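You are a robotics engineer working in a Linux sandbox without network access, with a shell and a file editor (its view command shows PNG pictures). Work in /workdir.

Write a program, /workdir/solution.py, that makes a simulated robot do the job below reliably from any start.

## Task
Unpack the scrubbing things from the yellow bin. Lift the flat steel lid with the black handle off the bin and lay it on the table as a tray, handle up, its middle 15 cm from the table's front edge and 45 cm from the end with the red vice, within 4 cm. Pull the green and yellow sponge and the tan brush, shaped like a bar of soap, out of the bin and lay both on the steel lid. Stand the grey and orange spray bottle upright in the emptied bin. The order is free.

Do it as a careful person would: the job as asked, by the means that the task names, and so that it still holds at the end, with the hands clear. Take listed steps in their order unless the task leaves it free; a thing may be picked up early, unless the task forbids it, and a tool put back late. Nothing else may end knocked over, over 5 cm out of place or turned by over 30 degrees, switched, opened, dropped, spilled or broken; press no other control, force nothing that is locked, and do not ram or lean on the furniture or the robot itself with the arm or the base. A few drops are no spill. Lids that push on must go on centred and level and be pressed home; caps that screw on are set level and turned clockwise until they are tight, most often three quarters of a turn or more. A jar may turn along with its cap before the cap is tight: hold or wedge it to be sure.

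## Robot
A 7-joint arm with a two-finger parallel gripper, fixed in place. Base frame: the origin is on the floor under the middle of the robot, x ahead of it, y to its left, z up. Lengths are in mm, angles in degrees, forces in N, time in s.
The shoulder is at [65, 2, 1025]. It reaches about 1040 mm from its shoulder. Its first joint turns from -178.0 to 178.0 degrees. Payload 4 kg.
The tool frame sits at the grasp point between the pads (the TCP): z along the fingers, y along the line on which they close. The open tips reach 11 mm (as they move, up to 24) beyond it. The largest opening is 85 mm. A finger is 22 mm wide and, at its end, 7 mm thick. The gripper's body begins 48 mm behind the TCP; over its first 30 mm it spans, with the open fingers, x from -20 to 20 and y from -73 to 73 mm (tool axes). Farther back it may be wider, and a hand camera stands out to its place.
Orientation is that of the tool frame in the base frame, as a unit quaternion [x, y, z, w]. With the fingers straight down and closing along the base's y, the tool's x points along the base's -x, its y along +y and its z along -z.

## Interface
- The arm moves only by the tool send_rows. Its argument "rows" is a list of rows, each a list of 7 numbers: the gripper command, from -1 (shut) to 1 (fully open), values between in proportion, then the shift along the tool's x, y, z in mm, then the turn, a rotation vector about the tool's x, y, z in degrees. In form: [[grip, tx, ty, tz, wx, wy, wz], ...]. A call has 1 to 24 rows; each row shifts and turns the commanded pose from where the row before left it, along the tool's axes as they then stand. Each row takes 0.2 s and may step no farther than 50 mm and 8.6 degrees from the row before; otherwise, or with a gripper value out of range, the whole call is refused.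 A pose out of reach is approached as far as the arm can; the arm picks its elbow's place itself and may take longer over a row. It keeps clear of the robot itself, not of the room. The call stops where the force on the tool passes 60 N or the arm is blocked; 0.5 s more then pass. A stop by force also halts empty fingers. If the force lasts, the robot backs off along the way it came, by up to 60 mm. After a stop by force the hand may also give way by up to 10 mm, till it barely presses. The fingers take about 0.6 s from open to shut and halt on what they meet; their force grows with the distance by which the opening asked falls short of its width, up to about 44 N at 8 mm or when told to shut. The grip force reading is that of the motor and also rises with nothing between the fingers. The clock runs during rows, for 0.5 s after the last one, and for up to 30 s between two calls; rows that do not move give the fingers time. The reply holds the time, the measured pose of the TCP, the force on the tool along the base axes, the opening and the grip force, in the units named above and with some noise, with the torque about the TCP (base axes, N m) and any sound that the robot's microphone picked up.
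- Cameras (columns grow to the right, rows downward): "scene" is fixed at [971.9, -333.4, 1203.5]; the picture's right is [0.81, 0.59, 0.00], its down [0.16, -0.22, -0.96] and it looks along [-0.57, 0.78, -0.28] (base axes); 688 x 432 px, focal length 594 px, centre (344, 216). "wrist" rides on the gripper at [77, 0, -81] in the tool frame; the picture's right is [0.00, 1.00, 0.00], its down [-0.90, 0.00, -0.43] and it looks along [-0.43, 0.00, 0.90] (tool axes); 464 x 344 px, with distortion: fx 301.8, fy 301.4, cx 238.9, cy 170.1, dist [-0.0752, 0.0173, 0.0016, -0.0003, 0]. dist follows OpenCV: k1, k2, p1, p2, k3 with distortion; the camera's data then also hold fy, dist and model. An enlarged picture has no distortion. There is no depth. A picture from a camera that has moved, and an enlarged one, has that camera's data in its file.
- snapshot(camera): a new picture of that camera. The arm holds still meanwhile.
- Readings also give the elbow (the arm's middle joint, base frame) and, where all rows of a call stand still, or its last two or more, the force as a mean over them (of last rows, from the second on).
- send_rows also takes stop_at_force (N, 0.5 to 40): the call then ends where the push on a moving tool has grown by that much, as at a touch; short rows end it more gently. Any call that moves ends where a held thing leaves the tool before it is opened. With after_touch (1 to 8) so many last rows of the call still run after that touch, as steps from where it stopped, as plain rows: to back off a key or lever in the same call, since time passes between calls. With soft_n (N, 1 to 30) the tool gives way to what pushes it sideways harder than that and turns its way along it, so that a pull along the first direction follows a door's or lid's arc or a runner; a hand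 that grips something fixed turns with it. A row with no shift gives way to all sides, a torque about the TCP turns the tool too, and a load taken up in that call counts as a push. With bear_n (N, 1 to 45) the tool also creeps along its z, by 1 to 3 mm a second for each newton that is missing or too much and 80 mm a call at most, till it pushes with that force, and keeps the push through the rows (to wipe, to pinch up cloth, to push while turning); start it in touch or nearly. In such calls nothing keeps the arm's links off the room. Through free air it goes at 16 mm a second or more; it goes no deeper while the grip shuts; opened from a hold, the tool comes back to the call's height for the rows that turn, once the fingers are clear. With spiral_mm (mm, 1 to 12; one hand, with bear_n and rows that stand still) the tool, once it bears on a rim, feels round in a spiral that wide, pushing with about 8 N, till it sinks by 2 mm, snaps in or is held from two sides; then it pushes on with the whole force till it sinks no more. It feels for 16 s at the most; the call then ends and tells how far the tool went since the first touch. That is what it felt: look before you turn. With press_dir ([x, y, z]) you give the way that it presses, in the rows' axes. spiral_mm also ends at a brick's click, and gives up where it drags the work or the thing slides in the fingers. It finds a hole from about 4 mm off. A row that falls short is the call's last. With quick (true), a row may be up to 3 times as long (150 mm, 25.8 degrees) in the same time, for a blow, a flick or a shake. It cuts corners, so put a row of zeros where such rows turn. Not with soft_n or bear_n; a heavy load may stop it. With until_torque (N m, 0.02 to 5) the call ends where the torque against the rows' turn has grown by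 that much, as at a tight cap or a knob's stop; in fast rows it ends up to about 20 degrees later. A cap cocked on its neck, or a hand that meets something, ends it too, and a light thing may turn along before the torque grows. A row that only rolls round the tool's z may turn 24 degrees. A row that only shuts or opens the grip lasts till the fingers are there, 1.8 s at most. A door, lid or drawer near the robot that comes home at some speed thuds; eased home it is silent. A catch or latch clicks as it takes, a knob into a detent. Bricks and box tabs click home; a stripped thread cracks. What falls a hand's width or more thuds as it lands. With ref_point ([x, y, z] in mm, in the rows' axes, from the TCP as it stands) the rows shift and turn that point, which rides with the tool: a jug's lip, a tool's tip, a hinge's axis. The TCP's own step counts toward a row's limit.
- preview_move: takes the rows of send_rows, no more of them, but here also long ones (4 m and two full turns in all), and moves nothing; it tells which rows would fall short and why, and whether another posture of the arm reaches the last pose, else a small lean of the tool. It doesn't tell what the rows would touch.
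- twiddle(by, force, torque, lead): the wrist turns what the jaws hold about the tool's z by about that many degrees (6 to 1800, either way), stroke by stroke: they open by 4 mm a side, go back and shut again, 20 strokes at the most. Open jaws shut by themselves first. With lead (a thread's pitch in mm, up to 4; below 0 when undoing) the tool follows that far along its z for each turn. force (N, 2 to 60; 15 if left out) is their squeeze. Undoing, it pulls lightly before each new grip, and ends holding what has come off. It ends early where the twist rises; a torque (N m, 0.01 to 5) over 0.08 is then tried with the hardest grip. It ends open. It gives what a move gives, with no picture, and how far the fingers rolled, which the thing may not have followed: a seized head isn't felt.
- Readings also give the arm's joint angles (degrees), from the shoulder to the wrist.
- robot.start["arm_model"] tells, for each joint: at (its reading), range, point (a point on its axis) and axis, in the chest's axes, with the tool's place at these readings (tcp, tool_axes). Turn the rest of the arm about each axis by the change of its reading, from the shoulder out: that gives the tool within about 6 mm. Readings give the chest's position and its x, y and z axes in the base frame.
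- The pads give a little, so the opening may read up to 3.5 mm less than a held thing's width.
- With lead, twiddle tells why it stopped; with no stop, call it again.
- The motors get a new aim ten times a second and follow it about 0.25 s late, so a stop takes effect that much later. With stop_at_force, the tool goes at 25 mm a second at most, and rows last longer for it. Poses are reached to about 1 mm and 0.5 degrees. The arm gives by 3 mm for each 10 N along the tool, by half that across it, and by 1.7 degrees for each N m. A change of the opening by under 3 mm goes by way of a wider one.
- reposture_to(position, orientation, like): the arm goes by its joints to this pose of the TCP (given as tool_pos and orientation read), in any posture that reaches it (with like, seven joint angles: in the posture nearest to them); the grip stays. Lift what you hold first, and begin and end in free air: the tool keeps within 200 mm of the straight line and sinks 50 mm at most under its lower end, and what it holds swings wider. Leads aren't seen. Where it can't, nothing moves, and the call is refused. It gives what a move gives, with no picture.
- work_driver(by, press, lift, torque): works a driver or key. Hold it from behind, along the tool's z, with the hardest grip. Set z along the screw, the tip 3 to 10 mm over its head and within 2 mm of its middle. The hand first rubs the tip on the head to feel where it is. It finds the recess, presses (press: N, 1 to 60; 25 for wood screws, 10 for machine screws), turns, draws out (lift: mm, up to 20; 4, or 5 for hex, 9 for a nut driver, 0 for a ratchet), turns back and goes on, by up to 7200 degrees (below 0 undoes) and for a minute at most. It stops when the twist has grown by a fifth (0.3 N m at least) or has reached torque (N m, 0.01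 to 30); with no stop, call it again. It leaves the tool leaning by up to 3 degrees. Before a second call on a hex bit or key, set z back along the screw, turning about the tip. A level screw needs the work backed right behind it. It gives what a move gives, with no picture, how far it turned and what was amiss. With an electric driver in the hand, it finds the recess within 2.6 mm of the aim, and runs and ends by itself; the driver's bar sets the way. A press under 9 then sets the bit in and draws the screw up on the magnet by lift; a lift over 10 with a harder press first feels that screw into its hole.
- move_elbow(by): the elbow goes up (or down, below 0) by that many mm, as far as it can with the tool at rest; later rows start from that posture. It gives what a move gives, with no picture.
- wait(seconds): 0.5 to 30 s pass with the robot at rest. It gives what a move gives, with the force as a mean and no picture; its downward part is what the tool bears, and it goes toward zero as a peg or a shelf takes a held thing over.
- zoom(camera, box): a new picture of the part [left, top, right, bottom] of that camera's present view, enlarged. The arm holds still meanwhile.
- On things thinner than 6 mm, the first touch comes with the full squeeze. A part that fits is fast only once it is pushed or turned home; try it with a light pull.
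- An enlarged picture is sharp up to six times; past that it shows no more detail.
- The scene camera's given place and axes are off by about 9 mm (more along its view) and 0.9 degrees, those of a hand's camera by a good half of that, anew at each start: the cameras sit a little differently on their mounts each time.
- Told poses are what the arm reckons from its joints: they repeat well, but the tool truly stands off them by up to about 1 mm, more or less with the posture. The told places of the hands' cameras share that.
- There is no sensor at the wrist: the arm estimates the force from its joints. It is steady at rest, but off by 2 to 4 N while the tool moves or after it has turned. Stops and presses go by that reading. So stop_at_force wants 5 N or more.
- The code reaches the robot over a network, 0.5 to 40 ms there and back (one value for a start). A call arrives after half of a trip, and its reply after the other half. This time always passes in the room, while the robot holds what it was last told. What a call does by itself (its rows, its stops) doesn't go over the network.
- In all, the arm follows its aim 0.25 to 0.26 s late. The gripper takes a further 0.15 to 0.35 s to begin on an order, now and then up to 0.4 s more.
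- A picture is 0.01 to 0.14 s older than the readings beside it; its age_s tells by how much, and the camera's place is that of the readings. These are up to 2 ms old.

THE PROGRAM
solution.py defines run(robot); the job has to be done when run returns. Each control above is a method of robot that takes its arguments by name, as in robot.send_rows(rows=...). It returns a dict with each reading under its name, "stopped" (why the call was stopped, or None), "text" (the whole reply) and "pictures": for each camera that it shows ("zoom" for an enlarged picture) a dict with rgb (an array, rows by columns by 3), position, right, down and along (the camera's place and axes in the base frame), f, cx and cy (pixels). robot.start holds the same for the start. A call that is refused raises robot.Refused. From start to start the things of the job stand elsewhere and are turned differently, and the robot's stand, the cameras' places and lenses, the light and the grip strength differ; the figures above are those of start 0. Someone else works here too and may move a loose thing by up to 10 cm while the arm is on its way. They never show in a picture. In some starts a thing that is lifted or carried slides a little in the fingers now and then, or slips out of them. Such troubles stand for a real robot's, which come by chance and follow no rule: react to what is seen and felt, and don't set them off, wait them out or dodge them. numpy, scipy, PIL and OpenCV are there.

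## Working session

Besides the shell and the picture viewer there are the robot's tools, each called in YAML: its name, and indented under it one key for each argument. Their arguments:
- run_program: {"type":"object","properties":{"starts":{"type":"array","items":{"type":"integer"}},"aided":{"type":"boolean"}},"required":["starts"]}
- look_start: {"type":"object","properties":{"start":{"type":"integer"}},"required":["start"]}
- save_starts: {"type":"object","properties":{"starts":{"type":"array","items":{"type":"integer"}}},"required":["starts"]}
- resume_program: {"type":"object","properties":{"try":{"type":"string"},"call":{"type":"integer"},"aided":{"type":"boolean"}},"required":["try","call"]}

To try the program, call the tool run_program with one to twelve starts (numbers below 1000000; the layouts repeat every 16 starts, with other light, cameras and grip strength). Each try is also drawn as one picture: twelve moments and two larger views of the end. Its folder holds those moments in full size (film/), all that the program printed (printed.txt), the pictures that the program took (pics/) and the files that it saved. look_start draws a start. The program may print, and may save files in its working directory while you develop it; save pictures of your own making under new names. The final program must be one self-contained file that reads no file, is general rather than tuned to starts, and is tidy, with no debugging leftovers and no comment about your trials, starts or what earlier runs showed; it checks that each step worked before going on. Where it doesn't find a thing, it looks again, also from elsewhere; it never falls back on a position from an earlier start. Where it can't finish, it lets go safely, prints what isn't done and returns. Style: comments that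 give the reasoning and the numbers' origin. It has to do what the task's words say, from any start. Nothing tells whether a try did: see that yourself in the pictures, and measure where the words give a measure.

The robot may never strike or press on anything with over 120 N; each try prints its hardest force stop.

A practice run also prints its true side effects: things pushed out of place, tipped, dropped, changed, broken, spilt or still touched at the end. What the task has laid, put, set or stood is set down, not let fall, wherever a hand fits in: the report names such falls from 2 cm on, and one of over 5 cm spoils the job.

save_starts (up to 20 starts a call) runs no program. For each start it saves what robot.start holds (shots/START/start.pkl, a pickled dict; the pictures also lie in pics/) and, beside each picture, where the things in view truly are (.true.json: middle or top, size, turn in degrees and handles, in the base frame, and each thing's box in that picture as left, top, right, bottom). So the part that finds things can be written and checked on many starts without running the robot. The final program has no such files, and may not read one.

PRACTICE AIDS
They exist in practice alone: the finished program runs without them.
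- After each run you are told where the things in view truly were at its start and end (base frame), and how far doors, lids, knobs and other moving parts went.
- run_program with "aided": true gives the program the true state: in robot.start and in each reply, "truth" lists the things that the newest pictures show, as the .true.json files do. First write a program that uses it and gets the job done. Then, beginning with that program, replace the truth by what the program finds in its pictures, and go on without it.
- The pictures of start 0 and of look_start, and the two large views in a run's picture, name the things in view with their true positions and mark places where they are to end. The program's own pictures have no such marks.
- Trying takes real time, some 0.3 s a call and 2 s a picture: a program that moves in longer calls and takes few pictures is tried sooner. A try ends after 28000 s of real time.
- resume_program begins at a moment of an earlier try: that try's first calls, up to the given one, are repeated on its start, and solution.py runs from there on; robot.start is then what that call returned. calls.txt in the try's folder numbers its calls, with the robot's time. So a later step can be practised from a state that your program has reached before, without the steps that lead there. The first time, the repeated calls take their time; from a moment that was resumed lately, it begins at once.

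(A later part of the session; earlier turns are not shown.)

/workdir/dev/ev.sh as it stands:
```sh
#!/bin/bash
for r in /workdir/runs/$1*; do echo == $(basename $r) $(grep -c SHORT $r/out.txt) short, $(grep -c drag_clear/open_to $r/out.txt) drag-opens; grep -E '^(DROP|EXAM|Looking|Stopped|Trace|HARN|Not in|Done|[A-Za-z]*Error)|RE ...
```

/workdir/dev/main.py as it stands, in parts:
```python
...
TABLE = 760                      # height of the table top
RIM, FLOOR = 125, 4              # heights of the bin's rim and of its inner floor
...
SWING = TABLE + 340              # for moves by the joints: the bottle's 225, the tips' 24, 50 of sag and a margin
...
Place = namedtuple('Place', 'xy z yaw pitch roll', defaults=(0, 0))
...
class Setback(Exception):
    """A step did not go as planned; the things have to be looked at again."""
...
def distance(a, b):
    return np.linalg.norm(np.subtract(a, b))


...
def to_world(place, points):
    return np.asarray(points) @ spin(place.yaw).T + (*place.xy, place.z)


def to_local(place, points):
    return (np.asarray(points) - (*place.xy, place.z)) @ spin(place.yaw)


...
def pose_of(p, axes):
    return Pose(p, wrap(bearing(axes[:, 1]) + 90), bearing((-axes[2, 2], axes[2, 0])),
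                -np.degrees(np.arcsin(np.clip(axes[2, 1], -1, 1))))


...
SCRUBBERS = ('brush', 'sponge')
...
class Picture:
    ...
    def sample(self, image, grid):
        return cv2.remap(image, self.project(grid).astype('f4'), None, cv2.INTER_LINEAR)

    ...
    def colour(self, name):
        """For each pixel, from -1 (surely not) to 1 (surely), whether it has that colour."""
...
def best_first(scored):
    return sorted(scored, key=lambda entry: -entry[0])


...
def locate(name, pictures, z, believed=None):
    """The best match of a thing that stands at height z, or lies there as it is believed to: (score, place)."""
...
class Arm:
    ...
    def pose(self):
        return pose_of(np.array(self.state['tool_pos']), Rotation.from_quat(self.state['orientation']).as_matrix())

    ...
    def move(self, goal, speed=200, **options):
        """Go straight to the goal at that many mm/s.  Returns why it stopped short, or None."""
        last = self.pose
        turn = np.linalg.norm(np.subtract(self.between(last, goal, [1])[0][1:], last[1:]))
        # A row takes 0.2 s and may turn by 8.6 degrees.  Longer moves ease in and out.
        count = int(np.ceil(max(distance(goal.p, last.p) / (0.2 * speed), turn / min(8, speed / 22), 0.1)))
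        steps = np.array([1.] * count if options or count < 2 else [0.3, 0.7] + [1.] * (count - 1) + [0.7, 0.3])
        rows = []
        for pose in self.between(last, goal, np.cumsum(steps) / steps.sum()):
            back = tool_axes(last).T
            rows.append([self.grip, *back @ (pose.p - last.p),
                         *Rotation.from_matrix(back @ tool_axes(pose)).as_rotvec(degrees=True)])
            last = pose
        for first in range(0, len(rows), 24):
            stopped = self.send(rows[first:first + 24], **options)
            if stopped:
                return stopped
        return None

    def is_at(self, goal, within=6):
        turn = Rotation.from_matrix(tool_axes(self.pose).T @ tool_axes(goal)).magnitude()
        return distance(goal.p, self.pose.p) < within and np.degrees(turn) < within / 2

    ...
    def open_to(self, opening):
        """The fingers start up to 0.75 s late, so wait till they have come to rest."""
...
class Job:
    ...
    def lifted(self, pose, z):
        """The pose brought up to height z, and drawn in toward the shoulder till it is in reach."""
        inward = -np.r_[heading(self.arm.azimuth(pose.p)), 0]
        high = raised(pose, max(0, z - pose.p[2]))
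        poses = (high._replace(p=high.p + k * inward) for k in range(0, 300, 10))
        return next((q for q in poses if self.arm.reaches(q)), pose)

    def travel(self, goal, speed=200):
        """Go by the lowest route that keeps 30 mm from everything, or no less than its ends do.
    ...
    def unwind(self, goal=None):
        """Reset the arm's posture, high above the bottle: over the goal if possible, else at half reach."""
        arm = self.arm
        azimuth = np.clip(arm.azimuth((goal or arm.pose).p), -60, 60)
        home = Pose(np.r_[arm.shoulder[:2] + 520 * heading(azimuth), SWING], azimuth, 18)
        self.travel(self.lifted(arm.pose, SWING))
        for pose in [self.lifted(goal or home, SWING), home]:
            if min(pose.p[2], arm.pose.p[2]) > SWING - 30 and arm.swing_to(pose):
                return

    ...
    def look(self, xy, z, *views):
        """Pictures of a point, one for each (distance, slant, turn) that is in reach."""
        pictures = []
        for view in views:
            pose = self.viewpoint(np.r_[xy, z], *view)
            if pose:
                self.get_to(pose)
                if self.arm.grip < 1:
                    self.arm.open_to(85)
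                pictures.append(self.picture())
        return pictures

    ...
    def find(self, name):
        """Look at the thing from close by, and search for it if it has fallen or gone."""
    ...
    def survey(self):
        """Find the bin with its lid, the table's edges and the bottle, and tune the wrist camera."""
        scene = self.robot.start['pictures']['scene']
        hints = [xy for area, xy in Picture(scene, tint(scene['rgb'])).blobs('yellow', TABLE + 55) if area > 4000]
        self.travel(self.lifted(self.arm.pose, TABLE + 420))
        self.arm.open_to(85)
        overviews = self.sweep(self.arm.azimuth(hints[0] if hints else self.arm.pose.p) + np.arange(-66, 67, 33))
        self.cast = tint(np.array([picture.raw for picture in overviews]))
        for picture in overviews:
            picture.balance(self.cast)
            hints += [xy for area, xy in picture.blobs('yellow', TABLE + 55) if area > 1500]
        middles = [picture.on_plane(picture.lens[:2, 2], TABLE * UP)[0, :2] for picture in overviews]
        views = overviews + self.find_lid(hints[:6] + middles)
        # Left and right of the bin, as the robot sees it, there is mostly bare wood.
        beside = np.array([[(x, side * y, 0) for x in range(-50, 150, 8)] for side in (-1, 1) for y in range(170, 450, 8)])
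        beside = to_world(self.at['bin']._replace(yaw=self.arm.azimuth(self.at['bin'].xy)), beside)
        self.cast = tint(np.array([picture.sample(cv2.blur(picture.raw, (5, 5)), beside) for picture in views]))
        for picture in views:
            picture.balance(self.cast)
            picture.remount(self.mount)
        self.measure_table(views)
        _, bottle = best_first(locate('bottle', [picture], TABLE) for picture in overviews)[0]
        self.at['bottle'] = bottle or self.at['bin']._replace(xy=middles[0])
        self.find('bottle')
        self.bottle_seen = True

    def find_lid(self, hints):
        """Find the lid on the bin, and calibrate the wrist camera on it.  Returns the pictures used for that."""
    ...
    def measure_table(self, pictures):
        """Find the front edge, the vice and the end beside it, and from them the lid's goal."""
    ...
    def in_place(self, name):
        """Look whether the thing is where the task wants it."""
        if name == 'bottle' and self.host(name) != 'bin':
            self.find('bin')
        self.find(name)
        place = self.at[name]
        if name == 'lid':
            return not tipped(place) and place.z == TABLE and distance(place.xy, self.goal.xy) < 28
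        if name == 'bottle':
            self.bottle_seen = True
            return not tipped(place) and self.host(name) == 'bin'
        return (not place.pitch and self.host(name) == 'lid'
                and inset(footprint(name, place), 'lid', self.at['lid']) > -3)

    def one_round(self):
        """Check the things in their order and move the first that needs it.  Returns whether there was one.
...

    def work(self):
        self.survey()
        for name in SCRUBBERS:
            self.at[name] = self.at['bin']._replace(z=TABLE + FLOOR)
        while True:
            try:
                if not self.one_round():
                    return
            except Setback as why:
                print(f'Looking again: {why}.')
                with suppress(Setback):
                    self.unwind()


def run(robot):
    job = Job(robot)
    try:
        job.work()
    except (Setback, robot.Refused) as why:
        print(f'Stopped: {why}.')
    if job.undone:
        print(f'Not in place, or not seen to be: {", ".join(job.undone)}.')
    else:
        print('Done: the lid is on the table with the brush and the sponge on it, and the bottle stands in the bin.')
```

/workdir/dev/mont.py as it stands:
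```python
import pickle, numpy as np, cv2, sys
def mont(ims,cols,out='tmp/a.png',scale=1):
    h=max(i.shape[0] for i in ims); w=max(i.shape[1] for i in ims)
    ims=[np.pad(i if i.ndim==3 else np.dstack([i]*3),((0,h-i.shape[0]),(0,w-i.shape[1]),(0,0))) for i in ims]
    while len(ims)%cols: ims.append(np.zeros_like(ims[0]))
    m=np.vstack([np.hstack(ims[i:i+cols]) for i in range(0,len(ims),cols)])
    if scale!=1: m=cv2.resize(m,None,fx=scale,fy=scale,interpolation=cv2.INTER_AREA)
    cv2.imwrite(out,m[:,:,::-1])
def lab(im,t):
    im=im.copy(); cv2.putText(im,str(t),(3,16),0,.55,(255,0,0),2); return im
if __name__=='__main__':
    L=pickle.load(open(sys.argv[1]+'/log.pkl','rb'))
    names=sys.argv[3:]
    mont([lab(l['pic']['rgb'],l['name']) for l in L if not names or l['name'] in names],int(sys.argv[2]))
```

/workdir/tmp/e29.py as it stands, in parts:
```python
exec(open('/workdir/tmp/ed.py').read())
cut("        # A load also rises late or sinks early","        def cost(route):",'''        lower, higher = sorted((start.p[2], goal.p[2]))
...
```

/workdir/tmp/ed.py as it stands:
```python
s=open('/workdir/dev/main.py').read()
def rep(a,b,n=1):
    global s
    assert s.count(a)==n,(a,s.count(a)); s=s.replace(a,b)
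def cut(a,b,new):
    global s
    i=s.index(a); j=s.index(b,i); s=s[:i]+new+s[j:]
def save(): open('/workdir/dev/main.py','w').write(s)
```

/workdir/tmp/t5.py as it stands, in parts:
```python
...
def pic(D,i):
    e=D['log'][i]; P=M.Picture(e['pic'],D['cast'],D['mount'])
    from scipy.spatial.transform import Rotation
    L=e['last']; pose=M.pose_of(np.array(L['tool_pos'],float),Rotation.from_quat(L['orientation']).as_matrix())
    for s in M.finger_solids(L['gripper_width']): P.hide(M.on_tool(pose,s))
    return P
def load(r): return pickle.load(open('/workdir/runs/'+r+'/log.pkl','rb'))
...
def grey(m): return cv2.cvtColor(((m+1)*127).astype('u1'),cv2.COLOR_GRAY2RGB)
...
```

run_program:
  starts: [10,200,201,202,203,204,205,206]
  aided: true

```text
start 10: the program ran to its end; ended at 386 s after 162 calls; force stops 0; side effects: none; picture: runs/023_start10/film.png
truly, at the start (base frame, mm): bath lid middle [369.0, 404.0, 901.0], turned -19.0 degrees; parts brush middle [331.0, 417.0, 781.0], turned -19.0 degrees; degreaser spray middle [627.0, 230.0, 872.0], turned -141.0 degrees; parts bin middle [383.0, 399.0, 822.0], turned 71.0 degrees
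truly, at the end (base frame, mm): bath lid middle [160.0, 688.0, 776.0], turned -45.0 degrees; sponge middle [207.0, 606.0, 782.0]; parts brush middle [207.0, 715.0, 783.0], turned -45.0 degrees; degreaser spray middle [387.0, 406.0, 876.0], turned -110.0 degrees; degreaser spray trigger middle [398.0, 435.0, 944.0], turned to -0.0 degrees (shut 0.0, open 20.0); parts bin middle [383.0, 399.0, 822.0], turned 71.0 degrees
truly, parts that move: degreaser spray trigger turns from 0 (shut) to 20 (open) degrees: -0 at the start, -0 to -0 on the way, -0 at the end; hollow-ended pulley turns from 0 (shut) to 360 (open) degrees: 0 at the start, 0 to 0 on the way, 0 at the end; pinion turns from 0 (shut) to 360 (open) degrees: -0 at the start, -0 to -0 on the way, -0 at the end; pinion turns from 0 (shut) to 360 (open) degrees: -0 at the start, -0 to -0 on the way, -0 at the end; pinion turns from 0 (shut) to 360 (open) degrees: -0 at the start, -0 to -0 on the way, -0 at the end; motor bell turns from 0 (shut) to 360 (open) degrees: 0.1 at the start, 0.1 to 0.1 on the way, 0.1 at the end; brass gear turns from 0 (shut) to 360 (open) degrees: 0 at the start, 0 to 0 on the way, 0 at the end; large flanged pulley turns from 0 (shut) to 360 (open) degrees: 0 at the start, 0 to 0 on the way, 0 at the end
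Done: the lid is on the table with the brush and the sponge on it, and the bottle stands in the bin.
GOAL [153.8 694.2] true [156. 693.]

start 200: the program ran to its end; ended at 387 s after 164 calls; force stops 0; side effects: none; picture: runs/023_start200/film.png
truly, at the start (base frame, mm): bath lid middle [509.0, 269.0, 901.0], turned -34.0 degrees; sponge middle [558.0, 236.0, 780.0]; parts brush middle [476.0, 292.0, 781.0], turned -34.0 degrees; degreaser spray middle [814.0, 69.0, 872.0], turned 161.0 degrees
truly, at the end (base frame, mm): bath lid middle [223.0, 620.0, 776.0], turned -45.0 degrees; table front strip top [516.0, 304.0, 760.0], turned -45.0 degrees; sponge middle [142.0, 666.0, 782.0]; parts brush middle [259.0, 658.0, 783.0], turned -45.0 degrees; degreaser spray middle [530.0, 258.0, 876.0], turned 145.0 degrees; degreaser spray trigger middle [555.0, 240.0, 944.0], turned to -0.0 degrees (shut 0.0, open 20.0); parts bin middle [521.0, 261.0, 822.0], turned 56.0 degrees
truly, parts that move: degreaser spray trigger turns from 0 (shut) to 20 (open) degrees: -0 at the start, -0 to -0 on the way, -0 at the end; pinion turns from 0 (shut) to 360 (open) degrees: -0 at the start, -0 to -0 on the way, -0 at the end; hollow-ended pulley turns from 0 (shut) to 360 (open) degrees: 0 at the start, 0 to 0 on the way, 0 at the end; pinion turns from 0 (shut) to 360 (open) degrees: -0 at the start, -0 to -0 on the way, -0 at the end; pinion turns from 0 (shut) to 360 (open) degrees: -0 at the start, -0 to -0 on the way, -0 at the end; pinion turns from 0 (shut) to 360 (open) degrees: -0 at the start, -0 to -0 on the way, -0 at the end; brass gear turns from 0 (shut) to 360 (open) degrees: 0 at the start, 0 to 0 on the way, 0 at the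 end; motor bell turns from 0 (shut) to 360 (open) degrees: 0.1 at the start, 0.1 to 0.1 on the way, 0.1 at the end
Done: the lid is on the table with the brush and the sponge on it, and the bottle stands in the bin.
GOAL [221.3 620.8] true [226. 622.]

start 201: the program ran to its end; ended at 377 s after 157 calls; force stops 0; side effects: none; picture: runs/023_start201/film.png
truly, at the start (base frame, mm): bath lid middle [393.0, 340.0, 901.0], turned -39.0 degrees; sponge middle [440.0, 302.0, 780.0]; parts brush middle [362.0, 365.0, 781.0], turned -39.0 degrees; degreaser spray middle [611.0, 59.0, 872.0], turned 143.0 degrees; degreaser spray trigger middle [635.0, 40.0, 940.0], turned to -0.0 degrees (shut 0.0, open 20.0)
truly, at the end (base frame, mm): bath lid middle [153.0, 624.0, 776.0], turned -46.0 degrees; sponge middle [199.0, 542.0, 782.0]; parts brush middle [190.0, 661.0, 783.0], turned -45.0 degrees; degreaser spray middle [412.0, 326.0, 876.0], turned 140.0 degrees; motor bin top [405.0, 330.0, 764.0], turned 51.0 degrees; degreaser spray trigger middle [435.0, 307.0, 944.0], turned to -0.0 degrees (shut 0.0, open 20.0); parts bin middle [405.0, 330.0, 822.0], turned 51.0 degrees
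truly, parts that move: degreaser spray trigger turns from 0 (shut) to 20 (open) degrees: -0 at the start, -0 to -0 on the way, -0 at the end; hollow-ended pulley turns from 0 (shut) to 360 (open) degrees: 0 at the start, 0 to 0 on the way, 0 at the end; pinion turns from 0 (shut) to 360 (open) degrees: -0 at the start, -0 to -0 on the way, -0 at the end; pinion turns from 0 (shut) to 360 (open) degrees: -0 at the start, -0 to -0 on the way, -0 at the end; pinion turns from 0 (shut) to 360 (open) degrees: -0 at the start, -0 to -0 on the way, -0 at the end; motor bell turns from 0 (shut) to 360 (open) degrees: 0.1 at the start, 0.1 to 0.1 on the way, 0.1 at the end; brass gear turns from 0 (shut) to 360 (open) degrees: 0 at the start, 0 to 0 on the way, 0 at the end; large flanged pulley turns from 0 (shut) to 360 (open) degrees: 0 at the start, 0 to 0 on the way, 0 at the end
Done: the lid is on the table with the brush and the sponge on it, and the bottle stands in the bin.
GOAL [153.9 624. ] true [155. 622.]

start 202: the program ran to its end; ended at 2 s after 1 calls; force stops 0; side effects: none; picture: runs/023_start202/film.png
truly, at the start (base frame, mm): bath lid middle [369.0, 404.0, 901.0], turned -19.0 degrees; sponge middle [426.0, 384.0, 780.0]; parts brush middle [331.0, 417.0, 781.0], turned -19.0 degrees; degreaser spray middle [627.0, 230.0, 872.0], turned -141.0 degrees; parts bin middle [383.0, 399.0, 822.0], turned 71.0 degrees
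truly, at the end (base frame, mm): bath lid middle [369.0, 404.0, 901.0], turned -19.0 degrees; sponge middle [426.0, 384.0, 780.0]; parts brush middle [331.0, 417.0, 781.0], turned -19.0 degrees; degreaser spray middle [627.0, 230.0, 872.0], turned -141.0 degrees; parts bin middle [383.0, 399.0, 822.0], turned 71.0 degrees
Stopped: stopped in row 1: the arm was blocked (arm near the robot's body); the commanded pose is now the meas
Not in place, or not seen to be: lid, brush, sponge, bottle.
GOAL None true None

start 203: the program ran to its end; ended at 497 s after 199 calls; force stops 0; side effects: none; picture: runs/023_start203/film.png
truly, at the start (base frame, mm): bath lid middle [434.0, 280.0, 901.0], turned 142.0 degrees; table front strip top [410.0, 340.0, 760.0], turned -45.0 degrees; sponge middle [386.0, 317.0, 780.0]; parts brush middle [466.0, 256.0, 781.0], turned 142.0 degrees; degreaser spray middle [663.0, 159.0, 872.0], turned -53.0 degrees
truly, at the end (base frame, mm): bath lid middle [115.0, 644.0, 776.0], turned 136.0 degrees; table front strip top [410.0, 340.0, 760.0], turned -45.0 degrees; sponge middle [163.0, 562.0, 782.0]; parts brush middle [154.0, 681.0, 783.0], turned -45.0 degrees; degreaser spray middle [416.0, 293.0, 876.0], turned -38.0 degrees; degreaser spray trigger middle [392.0, 312.0, 944.0], turned to -0.0 degrees (shut 0.0, open 20.0); parts bin middle [422.0, 289.0, 822.0], turned -128.0 degrees
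truly, parts that move: degreaser spray trigger turns from 0 (shut) to 20 (open) degrees: -0 at the start, -0 to -0 on the way, -0 at the end; pinion turns from 0 (shut) to 360 (open) degrees: -0 at the start, -0 to -0 on the way, -0 at the end; hollow-ended pulley turns from 0 (shut) to 360 (open) degrees: 0 at the start, 0 to 0 on the way, 0 at the end; pinion turns from 0 (shut) to 360 (open) degrees: -0 at the start, -0 to -0 on the way, -0 at the end; pinion turns from 0 (shut) to 360 (open) degrees: -0 at the start, -0 to -0 on the way, -0 at the end; pinion turns from 0 (shut) to 360 (open) degrees: -0 at the start, -0 to -0 on the way, -0 at the end; motor bell turns from 0 (shut) to 360 (open) degrees: 0.1 at the start, 0.1 to 0.1 on the way, 0.1 at the end; large flanged pulley turns from 0 (shut) to 360 (open) degrees: 0 at the start, 0 to 0 on the way, 0 at the end
Looking again: the brush left the fingers.
Done: the lid is on the table with the brush and the sponge on it, and the bottle stands in the bin.
GOAL [115.5 642. ] true [120. 658.]

start 204: the program ran to its end; ended at 372 s after 156 calls; force stops 0; side effects: none; picture: runs/023_start204/film.png
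truly, at the start (base frame, mm): bath lid middle [387.0, 334.0, 901.0], turned 142.0 degrees; sponge middle [340.0, 371.0, 780.0]; parts brush middle [419.0, 309.0, 781.0], turned 142.0 degrees; degreaser spray middle [580.0, 64.0, 872.0], turned 147.0 degrees; parts bin middle [375.0, 343.0, 822.0], turned -128.0 degrees
truly, at the end (base frame, mm): bath lid middle [188.0, 585.0, 776.0], turned 135.0 degrees; table front strip top [481.0, 269.0, 760.0], turned -45.0 degrees; sponge middle [105.0, 629.0, 782.0]; parts brush middle [225.0, 622.0, 783.0], turned 135.0 degrees; degreaser spray middle [383.0, 337.0, 876.0], turned 142.0 degrees; degreaser spray trigger middle [407.0, 318.0, 944.0], turned to -0.0 degrees (shut 0.0, open 20.0); parts bin middle [375.0, 343.0, 822.0], turned -128.0 degrees
truly, parts that move: degreaser spray trigger turns from 0 (shut) to 20 (open) degrees: -0 at the start, -0 to -0 on the way, -0 at the end; hollow-ended pulley turns from 0 (shut) to 360 (open) degrees: 0 at the start, 0 to 0 on the way, 0 at the end; pinion turns from 0 (shut) to 360 (open) degrees: -0 at the start, -0 to -0 on the way, -0 at the end; brass gear turns from 0 (shut) to 360 (open) degrees: 0 at the start, 0 to 0 on the way, 0 at the end; motor bell turns from 0 (shut) to 360 (open) degrees: 0.1 at the start, 0.1 to 0.1 on the way, 0.1 at the end; large flanged pulley turns from 0 (shut) to 360 (open) degrees: 0 at the start, 0 to 0 on the way, 0 at the end; vice jaw slides from 0 (shut) to 80 (open) mm: 0 at the start, 0 to 0 on the way, 0 at the end; pinion turns from 0 (shut) to 360 (open) degrees: -0 at the start, -0 to -0 on the way, -0 at the end
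Done: the lid is on the table with the brush and the sponge on it, and the bottle stands in the bin.
GOAL [187.6 584.5] true [191. 587.]

start 205: the program ran to its end; ended at 372 s after 160 calls; force stops 0; side effects: none; picture: runs/023_start205/film.png
truly, at the start (base frame, mm): bath lid middle [425.0, 480.0, 901.0], turned -48.0 degrees; table front strip top [445.0, 375.0, 760.0], turned -45.0 degrees; sponge middle [465.0, 436.0, 780.0]; degreaser spray middle [674.0, 182.0, 872.0], turned -164.0 degrees; parts bin middle [435.0, 469.0, 822.0], turned 42.0 degrees
truly, at the end (base frame, mm): bath lid middle [157.0, 688.0, 776.0], turned -44.0 degrees; table front strip top [445.0, 375.0, 760.0], turned -45.0 degrees; sponge middle [204.0, 610.0, 782.0]; parts brush middle [205.0, 714.0, 783.0], turned -45.0 degrees; degreaser spray middle [441.0, 474.0, 876.0], turned -138.0 degrees; degreaser spray trigger middle [464.0, 494.0, 944.0], turned to -0.0 degrees (shut 0.0, open 20.0); parts bin middle [435.0, 469.0, 822.0], turned 42.0 degrees; brushed motor middle [498.0, 596.0, 779.0], turned 136.0 degrees; brushless motor middle [475.0, 663.0, 775.0], turned -138.0 degrees; motor bell middle [464.0, 676.0, 774.0], turned to 0.1 degrees (shut 0.0, open 360.0)
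truly, parts that move: degreaser spray trigger turns from 0 (shut) to 20 (open) degrees: -0 at the start, -0 to -0 on the way, -0 at the end; hollow-ended pulley turns from 0 (shut) to 360 (open) degrees: 0 at the start, 0 to 0 on the way, 0 at the end; pinion turns from 0 (shut) to 360 (open) degrees: -0 at the start, -0 to -0 on the way, -0 at the end; pinion turns from 0 (shut) to 360 (open) degrees: -0 at the start, -0 to -0 on the way, -0 at the end; brass gear turns from 0 (shut) to 360 (open) degrees: 0 at the start, 0 to 0 on the way, 0 at the end; pinion turns from 0 (shut) to 360 (open) degrees: -0 at the start, -0 to -0 on the way, -0 at the end; motor bell turns from 0 (shut) to 360 (open) degrees: 0.1 at the start, 0.1 to 0.1 on the way, 0.1 at the end; large flanged pulley turns from 0 (shut) to 360 (open) degrees: 0 at the start, 0 to 0 on the way, 0 at the end
Done: the lid is on the table with the brush and the sponge on it, and the bottle stands in the bin.
GOAL [151.  695.2] true [155. 693.]

start 206: the program ran to its end; ended at 405 s after 159 calls; force stops 0; side effects: none; picture: runs/023_start206/film.png
truly, at the start (base frame, mm): bath lid middle [363.0, 407.0, 901.0], turned 162.0 degrees; sponge middle [306.0, 426.0, 780.0]; parts brush middle [401.0, 395.0, 781.0], turned 162.0 degrees; degreaser spray middle [599.0, 123.0, 872.0], turned -143.0 degrees; parts bin middle [349.0, 412.0, 822.0], turned -108.0 degrees; degreaser spray trigger middle [623.0, 141.0, 940.0], turned to -0.0 degrees (shut 0.0, open 20.0); brushed motor middle [463.0, 561.0, 779.0], turned 136.0 degrees; five-way motor plug middle [550.0, 456.0, 764.0], turned 32.0 degrees; motor lead middle [573.0, 440.0, 766.0]; ferrite-lead round stepper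 motor middle [559.0, 487.0, 770.0], turned -46.0 degrees; phase wire middle [415.0, 599.0, 767.0]; pinion middle [617.0, 434.0, 790.0], turned to -0.0 degrees (shut 0.0, open 360.0); phase wire middle [412.0, 603.0, 766.0]; phase wire middle [408.0, 606.0, 765.0]
truly, at the end (base frame, mm): bath lid middle [118.0, 662.0, 776.0], turned 135.0 degrees; table front strip top [410.0, 339.0, 760.0], turned -45.0 degrees; sponge middle [162.0, 582.0, 782.0]; parts brush middle [154.0, 702.0, 783.0], turned -45.0 degrees; degreaser spray middle [350.0, 422.0, 876.0], turned -109.0 degrees; motor bin top [349.0, 412.0, 764.0], turned -108.0 degrees; degreaser spray trigger middle [359.0, 451.0, 944.0], turned to -0.0 degrees (shut 0.0, open 20.0); parts bin middle [349.0, 412.0, 822.0], turned -108.0 degrees; phase wire middle [415.0, 599.0, 767.0]; phase wire middle [412.0, 603.0, 766.0]; phase wire middle [408.0, 606.0, 765.0]; brushed motor middle [463.0, 561.0, 779.0], turned 136.0 degrees
truly, parts that move: degreaser spray trigger turns from 0 (shut) to 20 (open) degrees: -0 at the start, -0 to -0 on the way, -0 at the end; pinion turns from 0 (shut) to 360 (open) degrees: -0 at the start, -0 to -0 on the way, -0 at the end; hollow-ended pulley turns from 0 (shut) to 360 (open) degrees: 0 at the start, 0 to 0 on the way, 0 at the end; brass gear turns from 0 (shut) to 360 (open) degrees: 0 at the start, 0 to 0 on the way, 0 at the end; motor bell turns from 0 (shut) to 360 (open) degrees: 0.1 at the start, 0.1 to 0.1 on the way, 0.1 at the end; large flanged pulley turns from 0 (shut) to 360 (open) degrees: 0 at the start, 0 to 0 on the way, 0 at the end; vice jaw slides from 0 (shut) to 80 (open) mm: 0 at the start, 0 to 0 on the way, 0 at the end; parts scale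 tare button slides from 0 (shut) to 2 (open) mm: -0 at the start, -0 to -0 on the way, -0 at the end
Done: the lid is on the table with the brush and the sponge on it, and the bottle stands in the bin.
GOAL [118.9 663.1] true [120. 658.]
```

```bash
cd /workdir; cat runs/023_start202/out.txt | cut -c1-250; cat runs/023_start202/calls.txt | cut -c1-300; grep -E 'edge|calibr' runs/023_start203/out.txt | cut -c1-200; dev/ev.sh 023 | grep -v REFUSED | grep -v '^Done'
```

```text
  #1 t=1.6 travel [130.4, 353.0, 1157.2] F [-0.3, -0.9, -0.7] w 85.1 0.0 [ 72   6  -7  79   1  94 101] E1443 stopped in row 1: the arm was blocked (arm near the robot's body); the commanded pose is now the measured one 
Stopped: stopped in row 1: the arm was blocked (arm near the robot's body); the commanded pose is now the measured one.
Not in place, or not seen to be: lid, brush, sponge, bottle.
GOAL None true None
1 1.6 s send_rows
    calibrate 0.92 Place(xy=array([432.8, 279.1]), z=885, yaw=np.float64(142.15649084858896), pitch=np.float64(0.0), roll=np.float64(0.0)) [-2.13  1.78  0.19  0.24  0.44 -0.15]
    front edge (np.float64(836.2889404296875), Place(xy=array([350.6, 200.2]), z=760, yaw=np.float64(43.82310741148962), pitch=0, roll=0))
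    front edge (np.float64(439.0499782562256), Place(xy=array([352.7, 202.3]), z=760, yaw=np.float64(45.82310741148962), pitch=0, roll=0))
    end edge (np.float64(365.7693557739258), np.float64(-100.0))
== 023_start10 0 short, 0 drag-opens
== 023_start200 1 short, 0 drag-opens
== 023_start201 1 short, 0 drag-opens
== 023_start202 0 short, 0 drag-opens
Stopped: stopped in row 1: the arm was blocked (arm near the robot's body); the commanded pose is now the measured one.
Not in place, or not seen to be: lid, brush, sponge, bottle.
== 023_start203 0 short, 0 drag-opens
  E0 brush (243 481 z760 y31 p0 r0) true (243, 482, 777, 32.0, 0)
== 023_start204 0 short, 0 drag-opens
== 023_start205 0 short, 0 drag-opens
== 023_start206 1 short, 0 drag-opens
```

save_starts:
  starts: [202,207,208,209,210,211,212,213,214,215,216,217,218,219,220,221,222,223,224,225]

```text
shots/202: start.pkl, pics/000_scene.true.json, pics/000_wrist.true.json
shots/207: start.pkl, pics/000_scene.true.json, pics/000_wrist.true.json
shots/208: start.pkl, pics/000_scene.true.json, pics/000_wrist.true.json
shots/209: start.pkl, pics/000_scene.true.json, pics/000_wrist.true.json
shots/210: start.pkl, pics/000_scene.true.json, pics/000_wrist.true.json
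shots/211: start.pkl, pics/000_scene.true.json, pics/000_wrist.true.json
shots/212: start.pkl, pics/000_scene.true.json, pics/000_wrist.true.json
shots/213: start.pkl, pics/000_scene.true.json, pics/000_wrist.true.json
shots/214: start.pkl, pics/000_scene.true.json, pics/000_wrist.true.json
shots/215: start.pkl, pics/000_scene.true.json, pics/000_wrist.true.json
shots/216: start.pkl, pics/000_scene.true.json, pics/000_wrist.true.json
shots/217: start.pkl, pics/000_scene.true.json, pics/000_wrist.true.json
shots/218: start.pkl, pics/000_scene.true.json, pics/000_wrist.true.json
shots/219: start.pkl, pics/000_scene.true.json, pics/000_wrist.true.json
shots/220: start.pkl, pics/000_scene.true.json, pics/000_wrist.true.json
shots/221: start.pkl, pics/000_scene.true.json, pics/000_wrist.true.json
shots/222: start.pkl, pics/000_scene.true.json, pics/000_wrist.true.json
shots/223: start.pkl, pics/000_scene.true.json, pics/000_wrist.true.json
shots/224: start.pkl, pics/000_scene.true.json, pics/000_wrist.true.json
shots/225: start.pkl, pics/000_scene.true.json, pics/000_wrist.true.json
```

View /workdir/runs/023_start202/film.png

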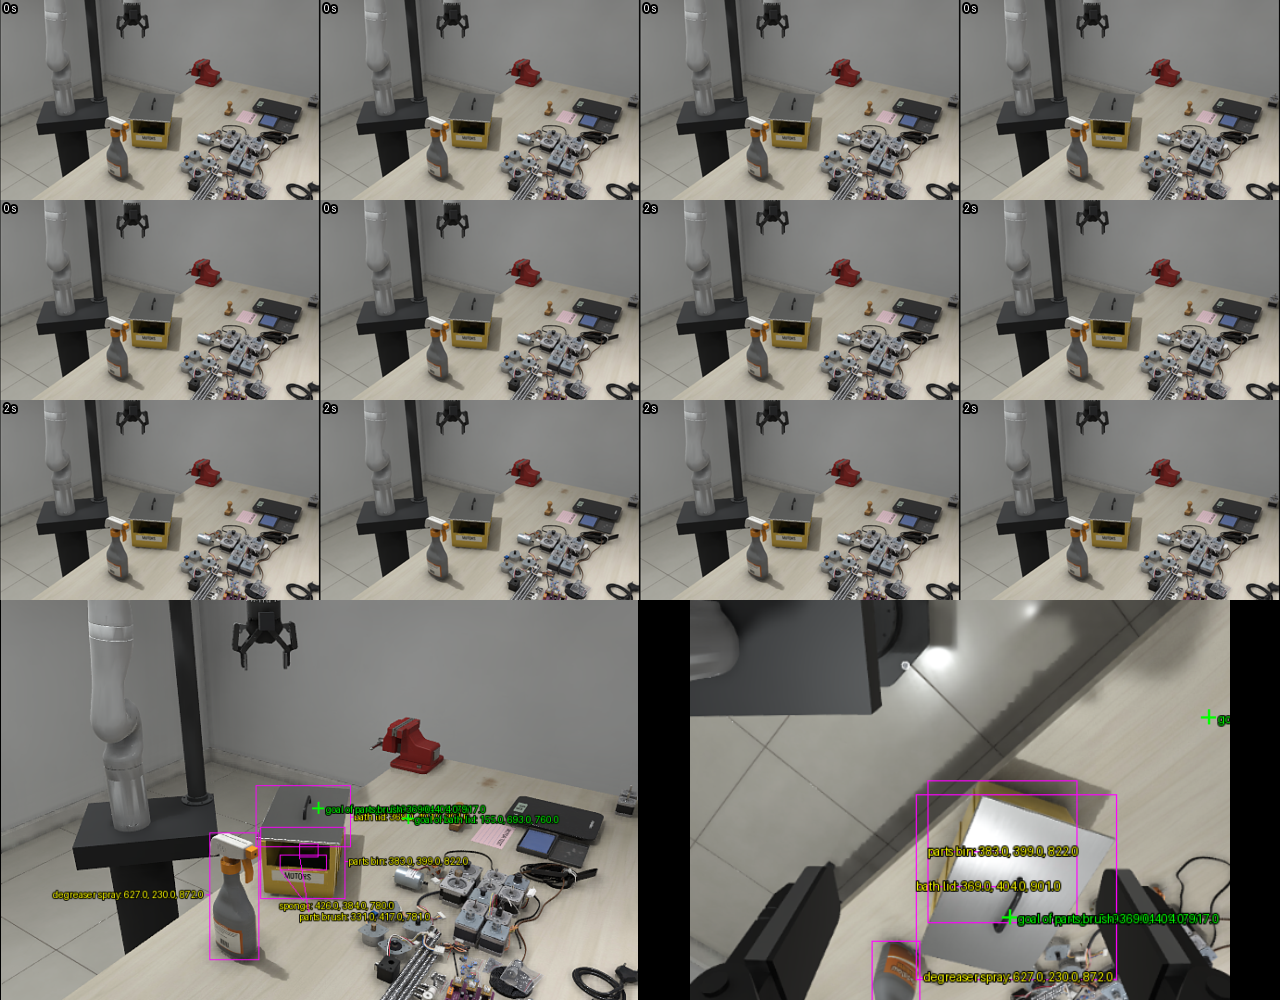

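```bash
cd /workdir && cat > tmp/t32.py <<'EOF'
import pickle,glob,numpy as np,sys
sys.path.insert(0,'/workdir/dev'); import main as M
from scipy.spatial.transform import Rotation
for k in sorted(int(x.split('/')[-1]) for x in glob.glob('/workdir/shots/*')):
    S=pickle.load(open('/workdir/shots/%d/start.pkl'%k,'rb')); q=M.pose_of(np.array(S['tool_pos']),Rotation.from_quat(S['orientation']).as_matrix())
    if k in(2,10,14) or k>200: print(k,k%16,np.round(q.p).astype(int),round(q.yaw),np.round(S['joint angles']).astype(int),np.round(S['elbow']).astype(int))
EOF
python3 tmp/t32.py; head -4 runs/023_start10/out.txt | cut -c1-150;  grep -h "robot's body" runs/*/out.txt | cut -c1-200 | head
```

```text
2 2 [ 374   41 1152] -180 [111 -24  72  88  23  99 143] [ 130 -152 1411]
10 10 [  33  375 1079] -180 [92  9 -2 90  0 80 86] [  63   66 1440]
14 14 [ 526  137 1076] -180 [ -9  31 -46  69  22  89 147] [ 266  -40 1389]
202 10 [ 130  353 1140] -180 [ 78   6  -1  82   0  91 101] [  75   44 1443]
207 15 [ 364   93 1167] -180 [115 -16  78  85  16  98 144] [ 116  -95 1431]
208 0 [ 415  198 1119] -180 [ 13  14 -22  78   5  89 146] [ 158   16 1434]
209 1 [ 354  127 1162] -180 [ 11   1 -12  84   0  95 156] [  70   -4 1445]
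210 2 [ 376  -13 1128] -180 [109 -34  66  93  32 101 140] [ 145 -216 1376]
211 3 [ 400  234 1083] -180 [ 15  16 -26  83   7  83 139] [ 171   23 1430]
212 4 [ 222  304 1152] -180 [ 61   4  -1  83   0  93 118] [  79   23 1444]
213 5 [ 373   49 1152] -180 [114 -25  72  88  24  99 140] [ 140 -156 1407]
214 6 [ 424   71 1119] -180 [-42  22 -76  83  21  91 147] [ 164 -106 1419]
215 7 [  54  373 1146] 180 [91  8  1 80  0 92 89] [  64   58 1442]
216 8 [ 454   73 1082] -180 [-31  21 -60  85  18  84 151] [ 182  -83 1419]
217 9 [ 376   22 1144] -180 [111 -28  70  90  26  99 142] [ 136 -174 1400]
218 10 [ 372   60 1143] -180 [116 -26  72  90  24  98 138] [ 145 -154 1407]
219 11 [ 350  299 1157] -180 [ 46  14   0  70   0  96 134] [ 136   71 1433]
220 12 [  27  375 1134] -180 [94  8 -1 81  0 90 85] [  61   63 1441]
221 13 [ 183  329 1119] -180 [ 68   5  -1  88   0  87 111] [  79   33 1444]
222 14 [ 300  348 1079] 180 [ 55  15   0  82   0  82 125] [ 129   89 1430]
223 15 [ 113  359 1095] -180 [80  7 -2 90  0 83 98] [  74   49 1442]
224 0 [ 370  206 1092] -180 [  8  10 -31  88   5  83 141] [ 132    4 1439]
225 1 [ 113  446 1072] -180 [84 19  2 79 -1 82 98] [  78  136 1423]
  #1 t=2.9 travel [33.1, 374.4, 1180.5] F [1.0, 1.8, -1.9] w 85.2 0.1 [ 63  12 -41  71   8 100  78] E1436  
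  #2 t=4.0 open_to [33.1, 374.5, 1180.2] F [0.8, 1.4, -1.4] w 85.2 0.0 [ 63  12 -41  71   8 100  78] E1436  
  REFUSED it found no way there; nothing moved
  #3 REPOSTURE t=9.1 [516.2, -249.3, 1099.9] [-25  15   6  81  -2  65   2] E1430 
  SHORT [104.3  33.3 854.8] [36.9 95.   0. ] [ 108.5  414.9 1035.5] [68.9 44.5  0.3] [138.  78. 150. 133. -81. 108.  66.] .0] out of reach, approached as far as the arm can: row 7 (row 7: the arm woul
  SHORT [104.3  33.3 854.8] [36.9 95.   0. ] [ 108.8  415.2 1035.8] [68.9 44.1  0.1] [138.  78. 150. 132. -81. 108.  66.] .0] out of reach, approached as far as the arm can: row 1 (row 1: the arm woul
  SHORT [ 233.3  327.6 1126.1] [-11.2  43.    0. ] [ 249.5  309.1 1126.5] [-2.8 43.3 -0.2] [ -64.   -4. -151.  104.   43.   78. -102.]  out of reach, approached as far as the arm can: row 14 (row 14: 
  SHORT [ 233.3  327.6 1126.1] [-11.2  43.    0. ] [ 249.6  309.  1126.5] [-2.7 43.2 -0.3] [ -64.   -4. -151.  104.   43.   78. -102.]  out of reach, approached as far as the arm can: row 2 (row 2: th
  SHORT [ 107.5  580.1 1249.2] [85.3 18.   0. ] [ 203.4  398.3 1166.8] [26.2 34.8 -0.1] [ -62.   -2. -149.   93.   31.   70.  -68.] out of reach, approached as far as the arm can: row 6 (row 6: the ar
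  SHORT [ 107.5  580.1 1249.2] [85.3 18.   0. ] [ 203.6  398.2 1166.7] [26.  34.7 -0. ] [ -62.   -2. -149.   93.   31.   70.  -68.] out of reach, approached as far as the arm can: row 1 (row 1: the ar
  SHORT [ 249.8  523.5 1126.1] [135.3  43.    0. ] [ 231.7  473.5 1142.5] [91.3 39.6  0.1] [ -78.   -6. -127.   98.  -38.   53.   58.]  out of reach, approached as far as the arm can: row 11 (row 11: 
  SHORT [ 167.4  364.5 1250. ] [73.6 48.   0. ] [ 168.   385.1 1230.4] [73.8 43.4 -0. ] [-50. -50. -30. 101. -74. 111.  66.] .0] out of reach, approached as far as the arm can: row 7 (row 7: the arm w
  SHORT [ 167.4  364.5 1250. ] [73.6 48.   0. ] [ 167.2  370.7 1244.3] [73.6 46.6 -0.3] [-53. -51. -24. 103. -77. 117.  70.] .1] out of reach, approached as far as the arm can: row 1 (row 1: the arm w
  SHORT [  73.3  379.8 1250. ] [88. 48.  0.] [ 229.8  253.4 1250. ] [55.3 48.2  0.1] [-61. -47. -12. 108. -65. 117.  76.] 2] out of reach, approached as far as the arm can: row 9 (row 9: the arm would
```

```bash
cd /workdir && cat > tmp/e30.py <<'EOF'
exec(open('/workdir/tmp/ed.py').read())
rep('''            if stopped:
                raise Setback(stopped)
            if self.is_at(goal):
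''','''            if stopped and "robot's body" not in stopped:  # that is the arm keeping its distance, not a touch
                raise Setback(stopped)
            if self.is_at(goal):
''')
rep('''        self.travel(self.lifted(arm.pose, SWING))
        for pose in''','''        if arm.pose.p[2] < SWING - 30 and not self.travel(self.lifted(arm.pose, SWING)):
            self.travel(home)
        for pose in''')
rep('''        self.travel(self.lifted(self.arm.pose, TABLE + 420))
        self.arm.open_to(85)
''','''        self.arm.open_to(85)
''')
rep('''        self.measure_table(views)
        _, bottle = best_first(locate('bottle', [picture], TABLE) for picture in overviews)[0]
        self.at['bottle'] = bottle or self.at['bin']._replace(xy=middles[0])
        self.find('bottle')
''','''        self.measure_table(views)
        for name in SCRUBBERS:
            self.at[name] = self.at['bin']._replace(z=TABLE + FLOOR)
        _, bottle = best_first(locate('bottle', [picture], TABLE) for picture in overviews)[0]
        self.at['bottle'] = bottle or self.at['bin']._replace(xy=middles[0])
        self.find('bottle')
''')
cut("    def work(self):","def run(robot):",'''    def work(self):
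        """Survey, three times at most, and then go round till nothing is left that can be done."""
        while True:
            try:
                if not self.goal and self.tries['survey'] < 3:
                    self.tries['survey'] += 1
                    self.survey()
                if not self.goal or not self.one_round():
                    return
            except Setback as why:
                print(f'Looking again: {why}.')
                with suppress(Setback):
                    self.unwind()


''')
rep("    except (Setback, robot.Refused) as why:","    except robot.Refused as why:")
rep("distance(place.xy, self.goal.xy) < 28","distance(place.xy, self.goal.xy) < 25")
save()
EOF
python3 tmp/e30.py; cat > tmp/t33.py <<'EOF'
import sys
sys.path.insert(0,'/workdir/tmp')
from t5 import *
D=load(sys.argv[1]); o=np.array([410.,340.]); ims=[]
g=M.to_world(M.Place(o,760,45),np.stack(np.broadcast_arrays(np.arange(60,-80,-1.)[:,None],np.arange(900,-500,-2.),0),-1))
for i,e in enumerate(D['log']):
    if any(w in e['who'] for w in('sweep','find_lid','measure')):
        P=pic(D,i); x=M.to_local(M.Place(o,760,45),P.p)[0]
        if x>-40:
            a=P.sample(P.raw,g); b=P.sample(grey(P.colour('wood')*P.free),g); cv2.putText(a,'%d cam %d'%(i,x),(5,15),0,0.5,(255,0,0))
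            for im in(a,b): im[60+int(sys.argv[2]),::6]=(255,0,0)
            ims.append(np.hstack([a,b]))
cv2.imwrite('/workdir/tmp/a.png',np.vstack(ims)[...,::-1])
EOF
python3 tmp/t33.py 023_start203 30
```

```text
(no output)
```

View /workdir/tmp/a.png

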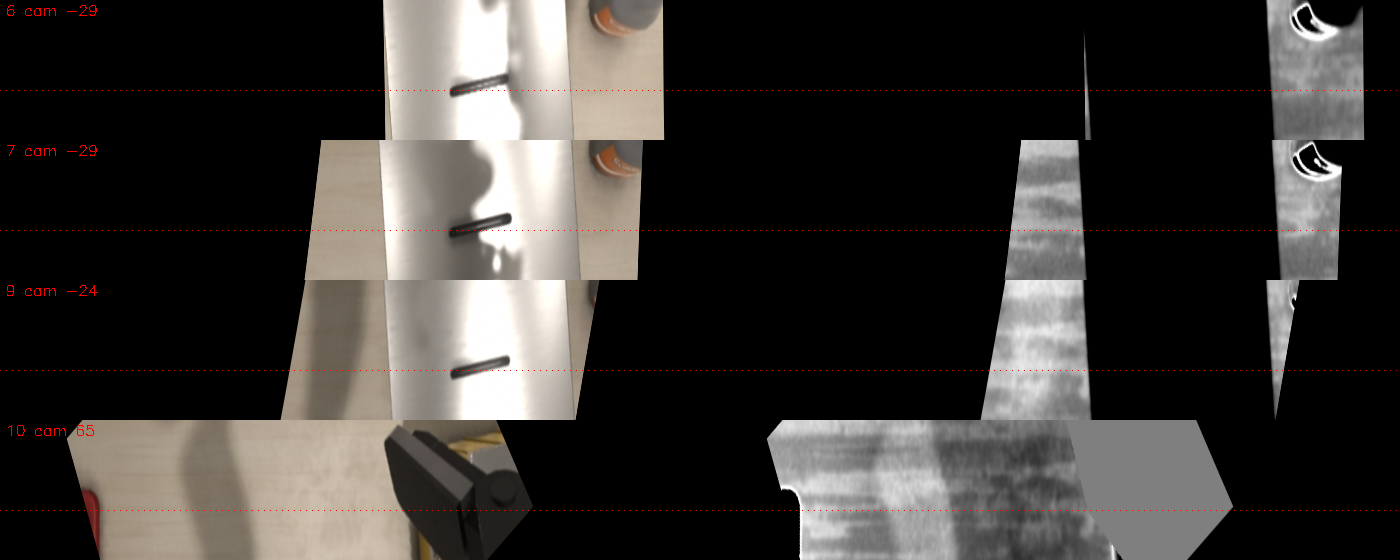

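```bash
cd /workdir && sed -i 's/o=np.array(\[410.,340.\])/o=np.array([297.,269.])/; s/np.arange(60,-80,-1.)/np.arange(60,-60,-1.)/; s/if x>-40/if x>0/' tmp/t33.py && python3 tmp/t33.py 023_start203 0
```

```text
(no output)
```

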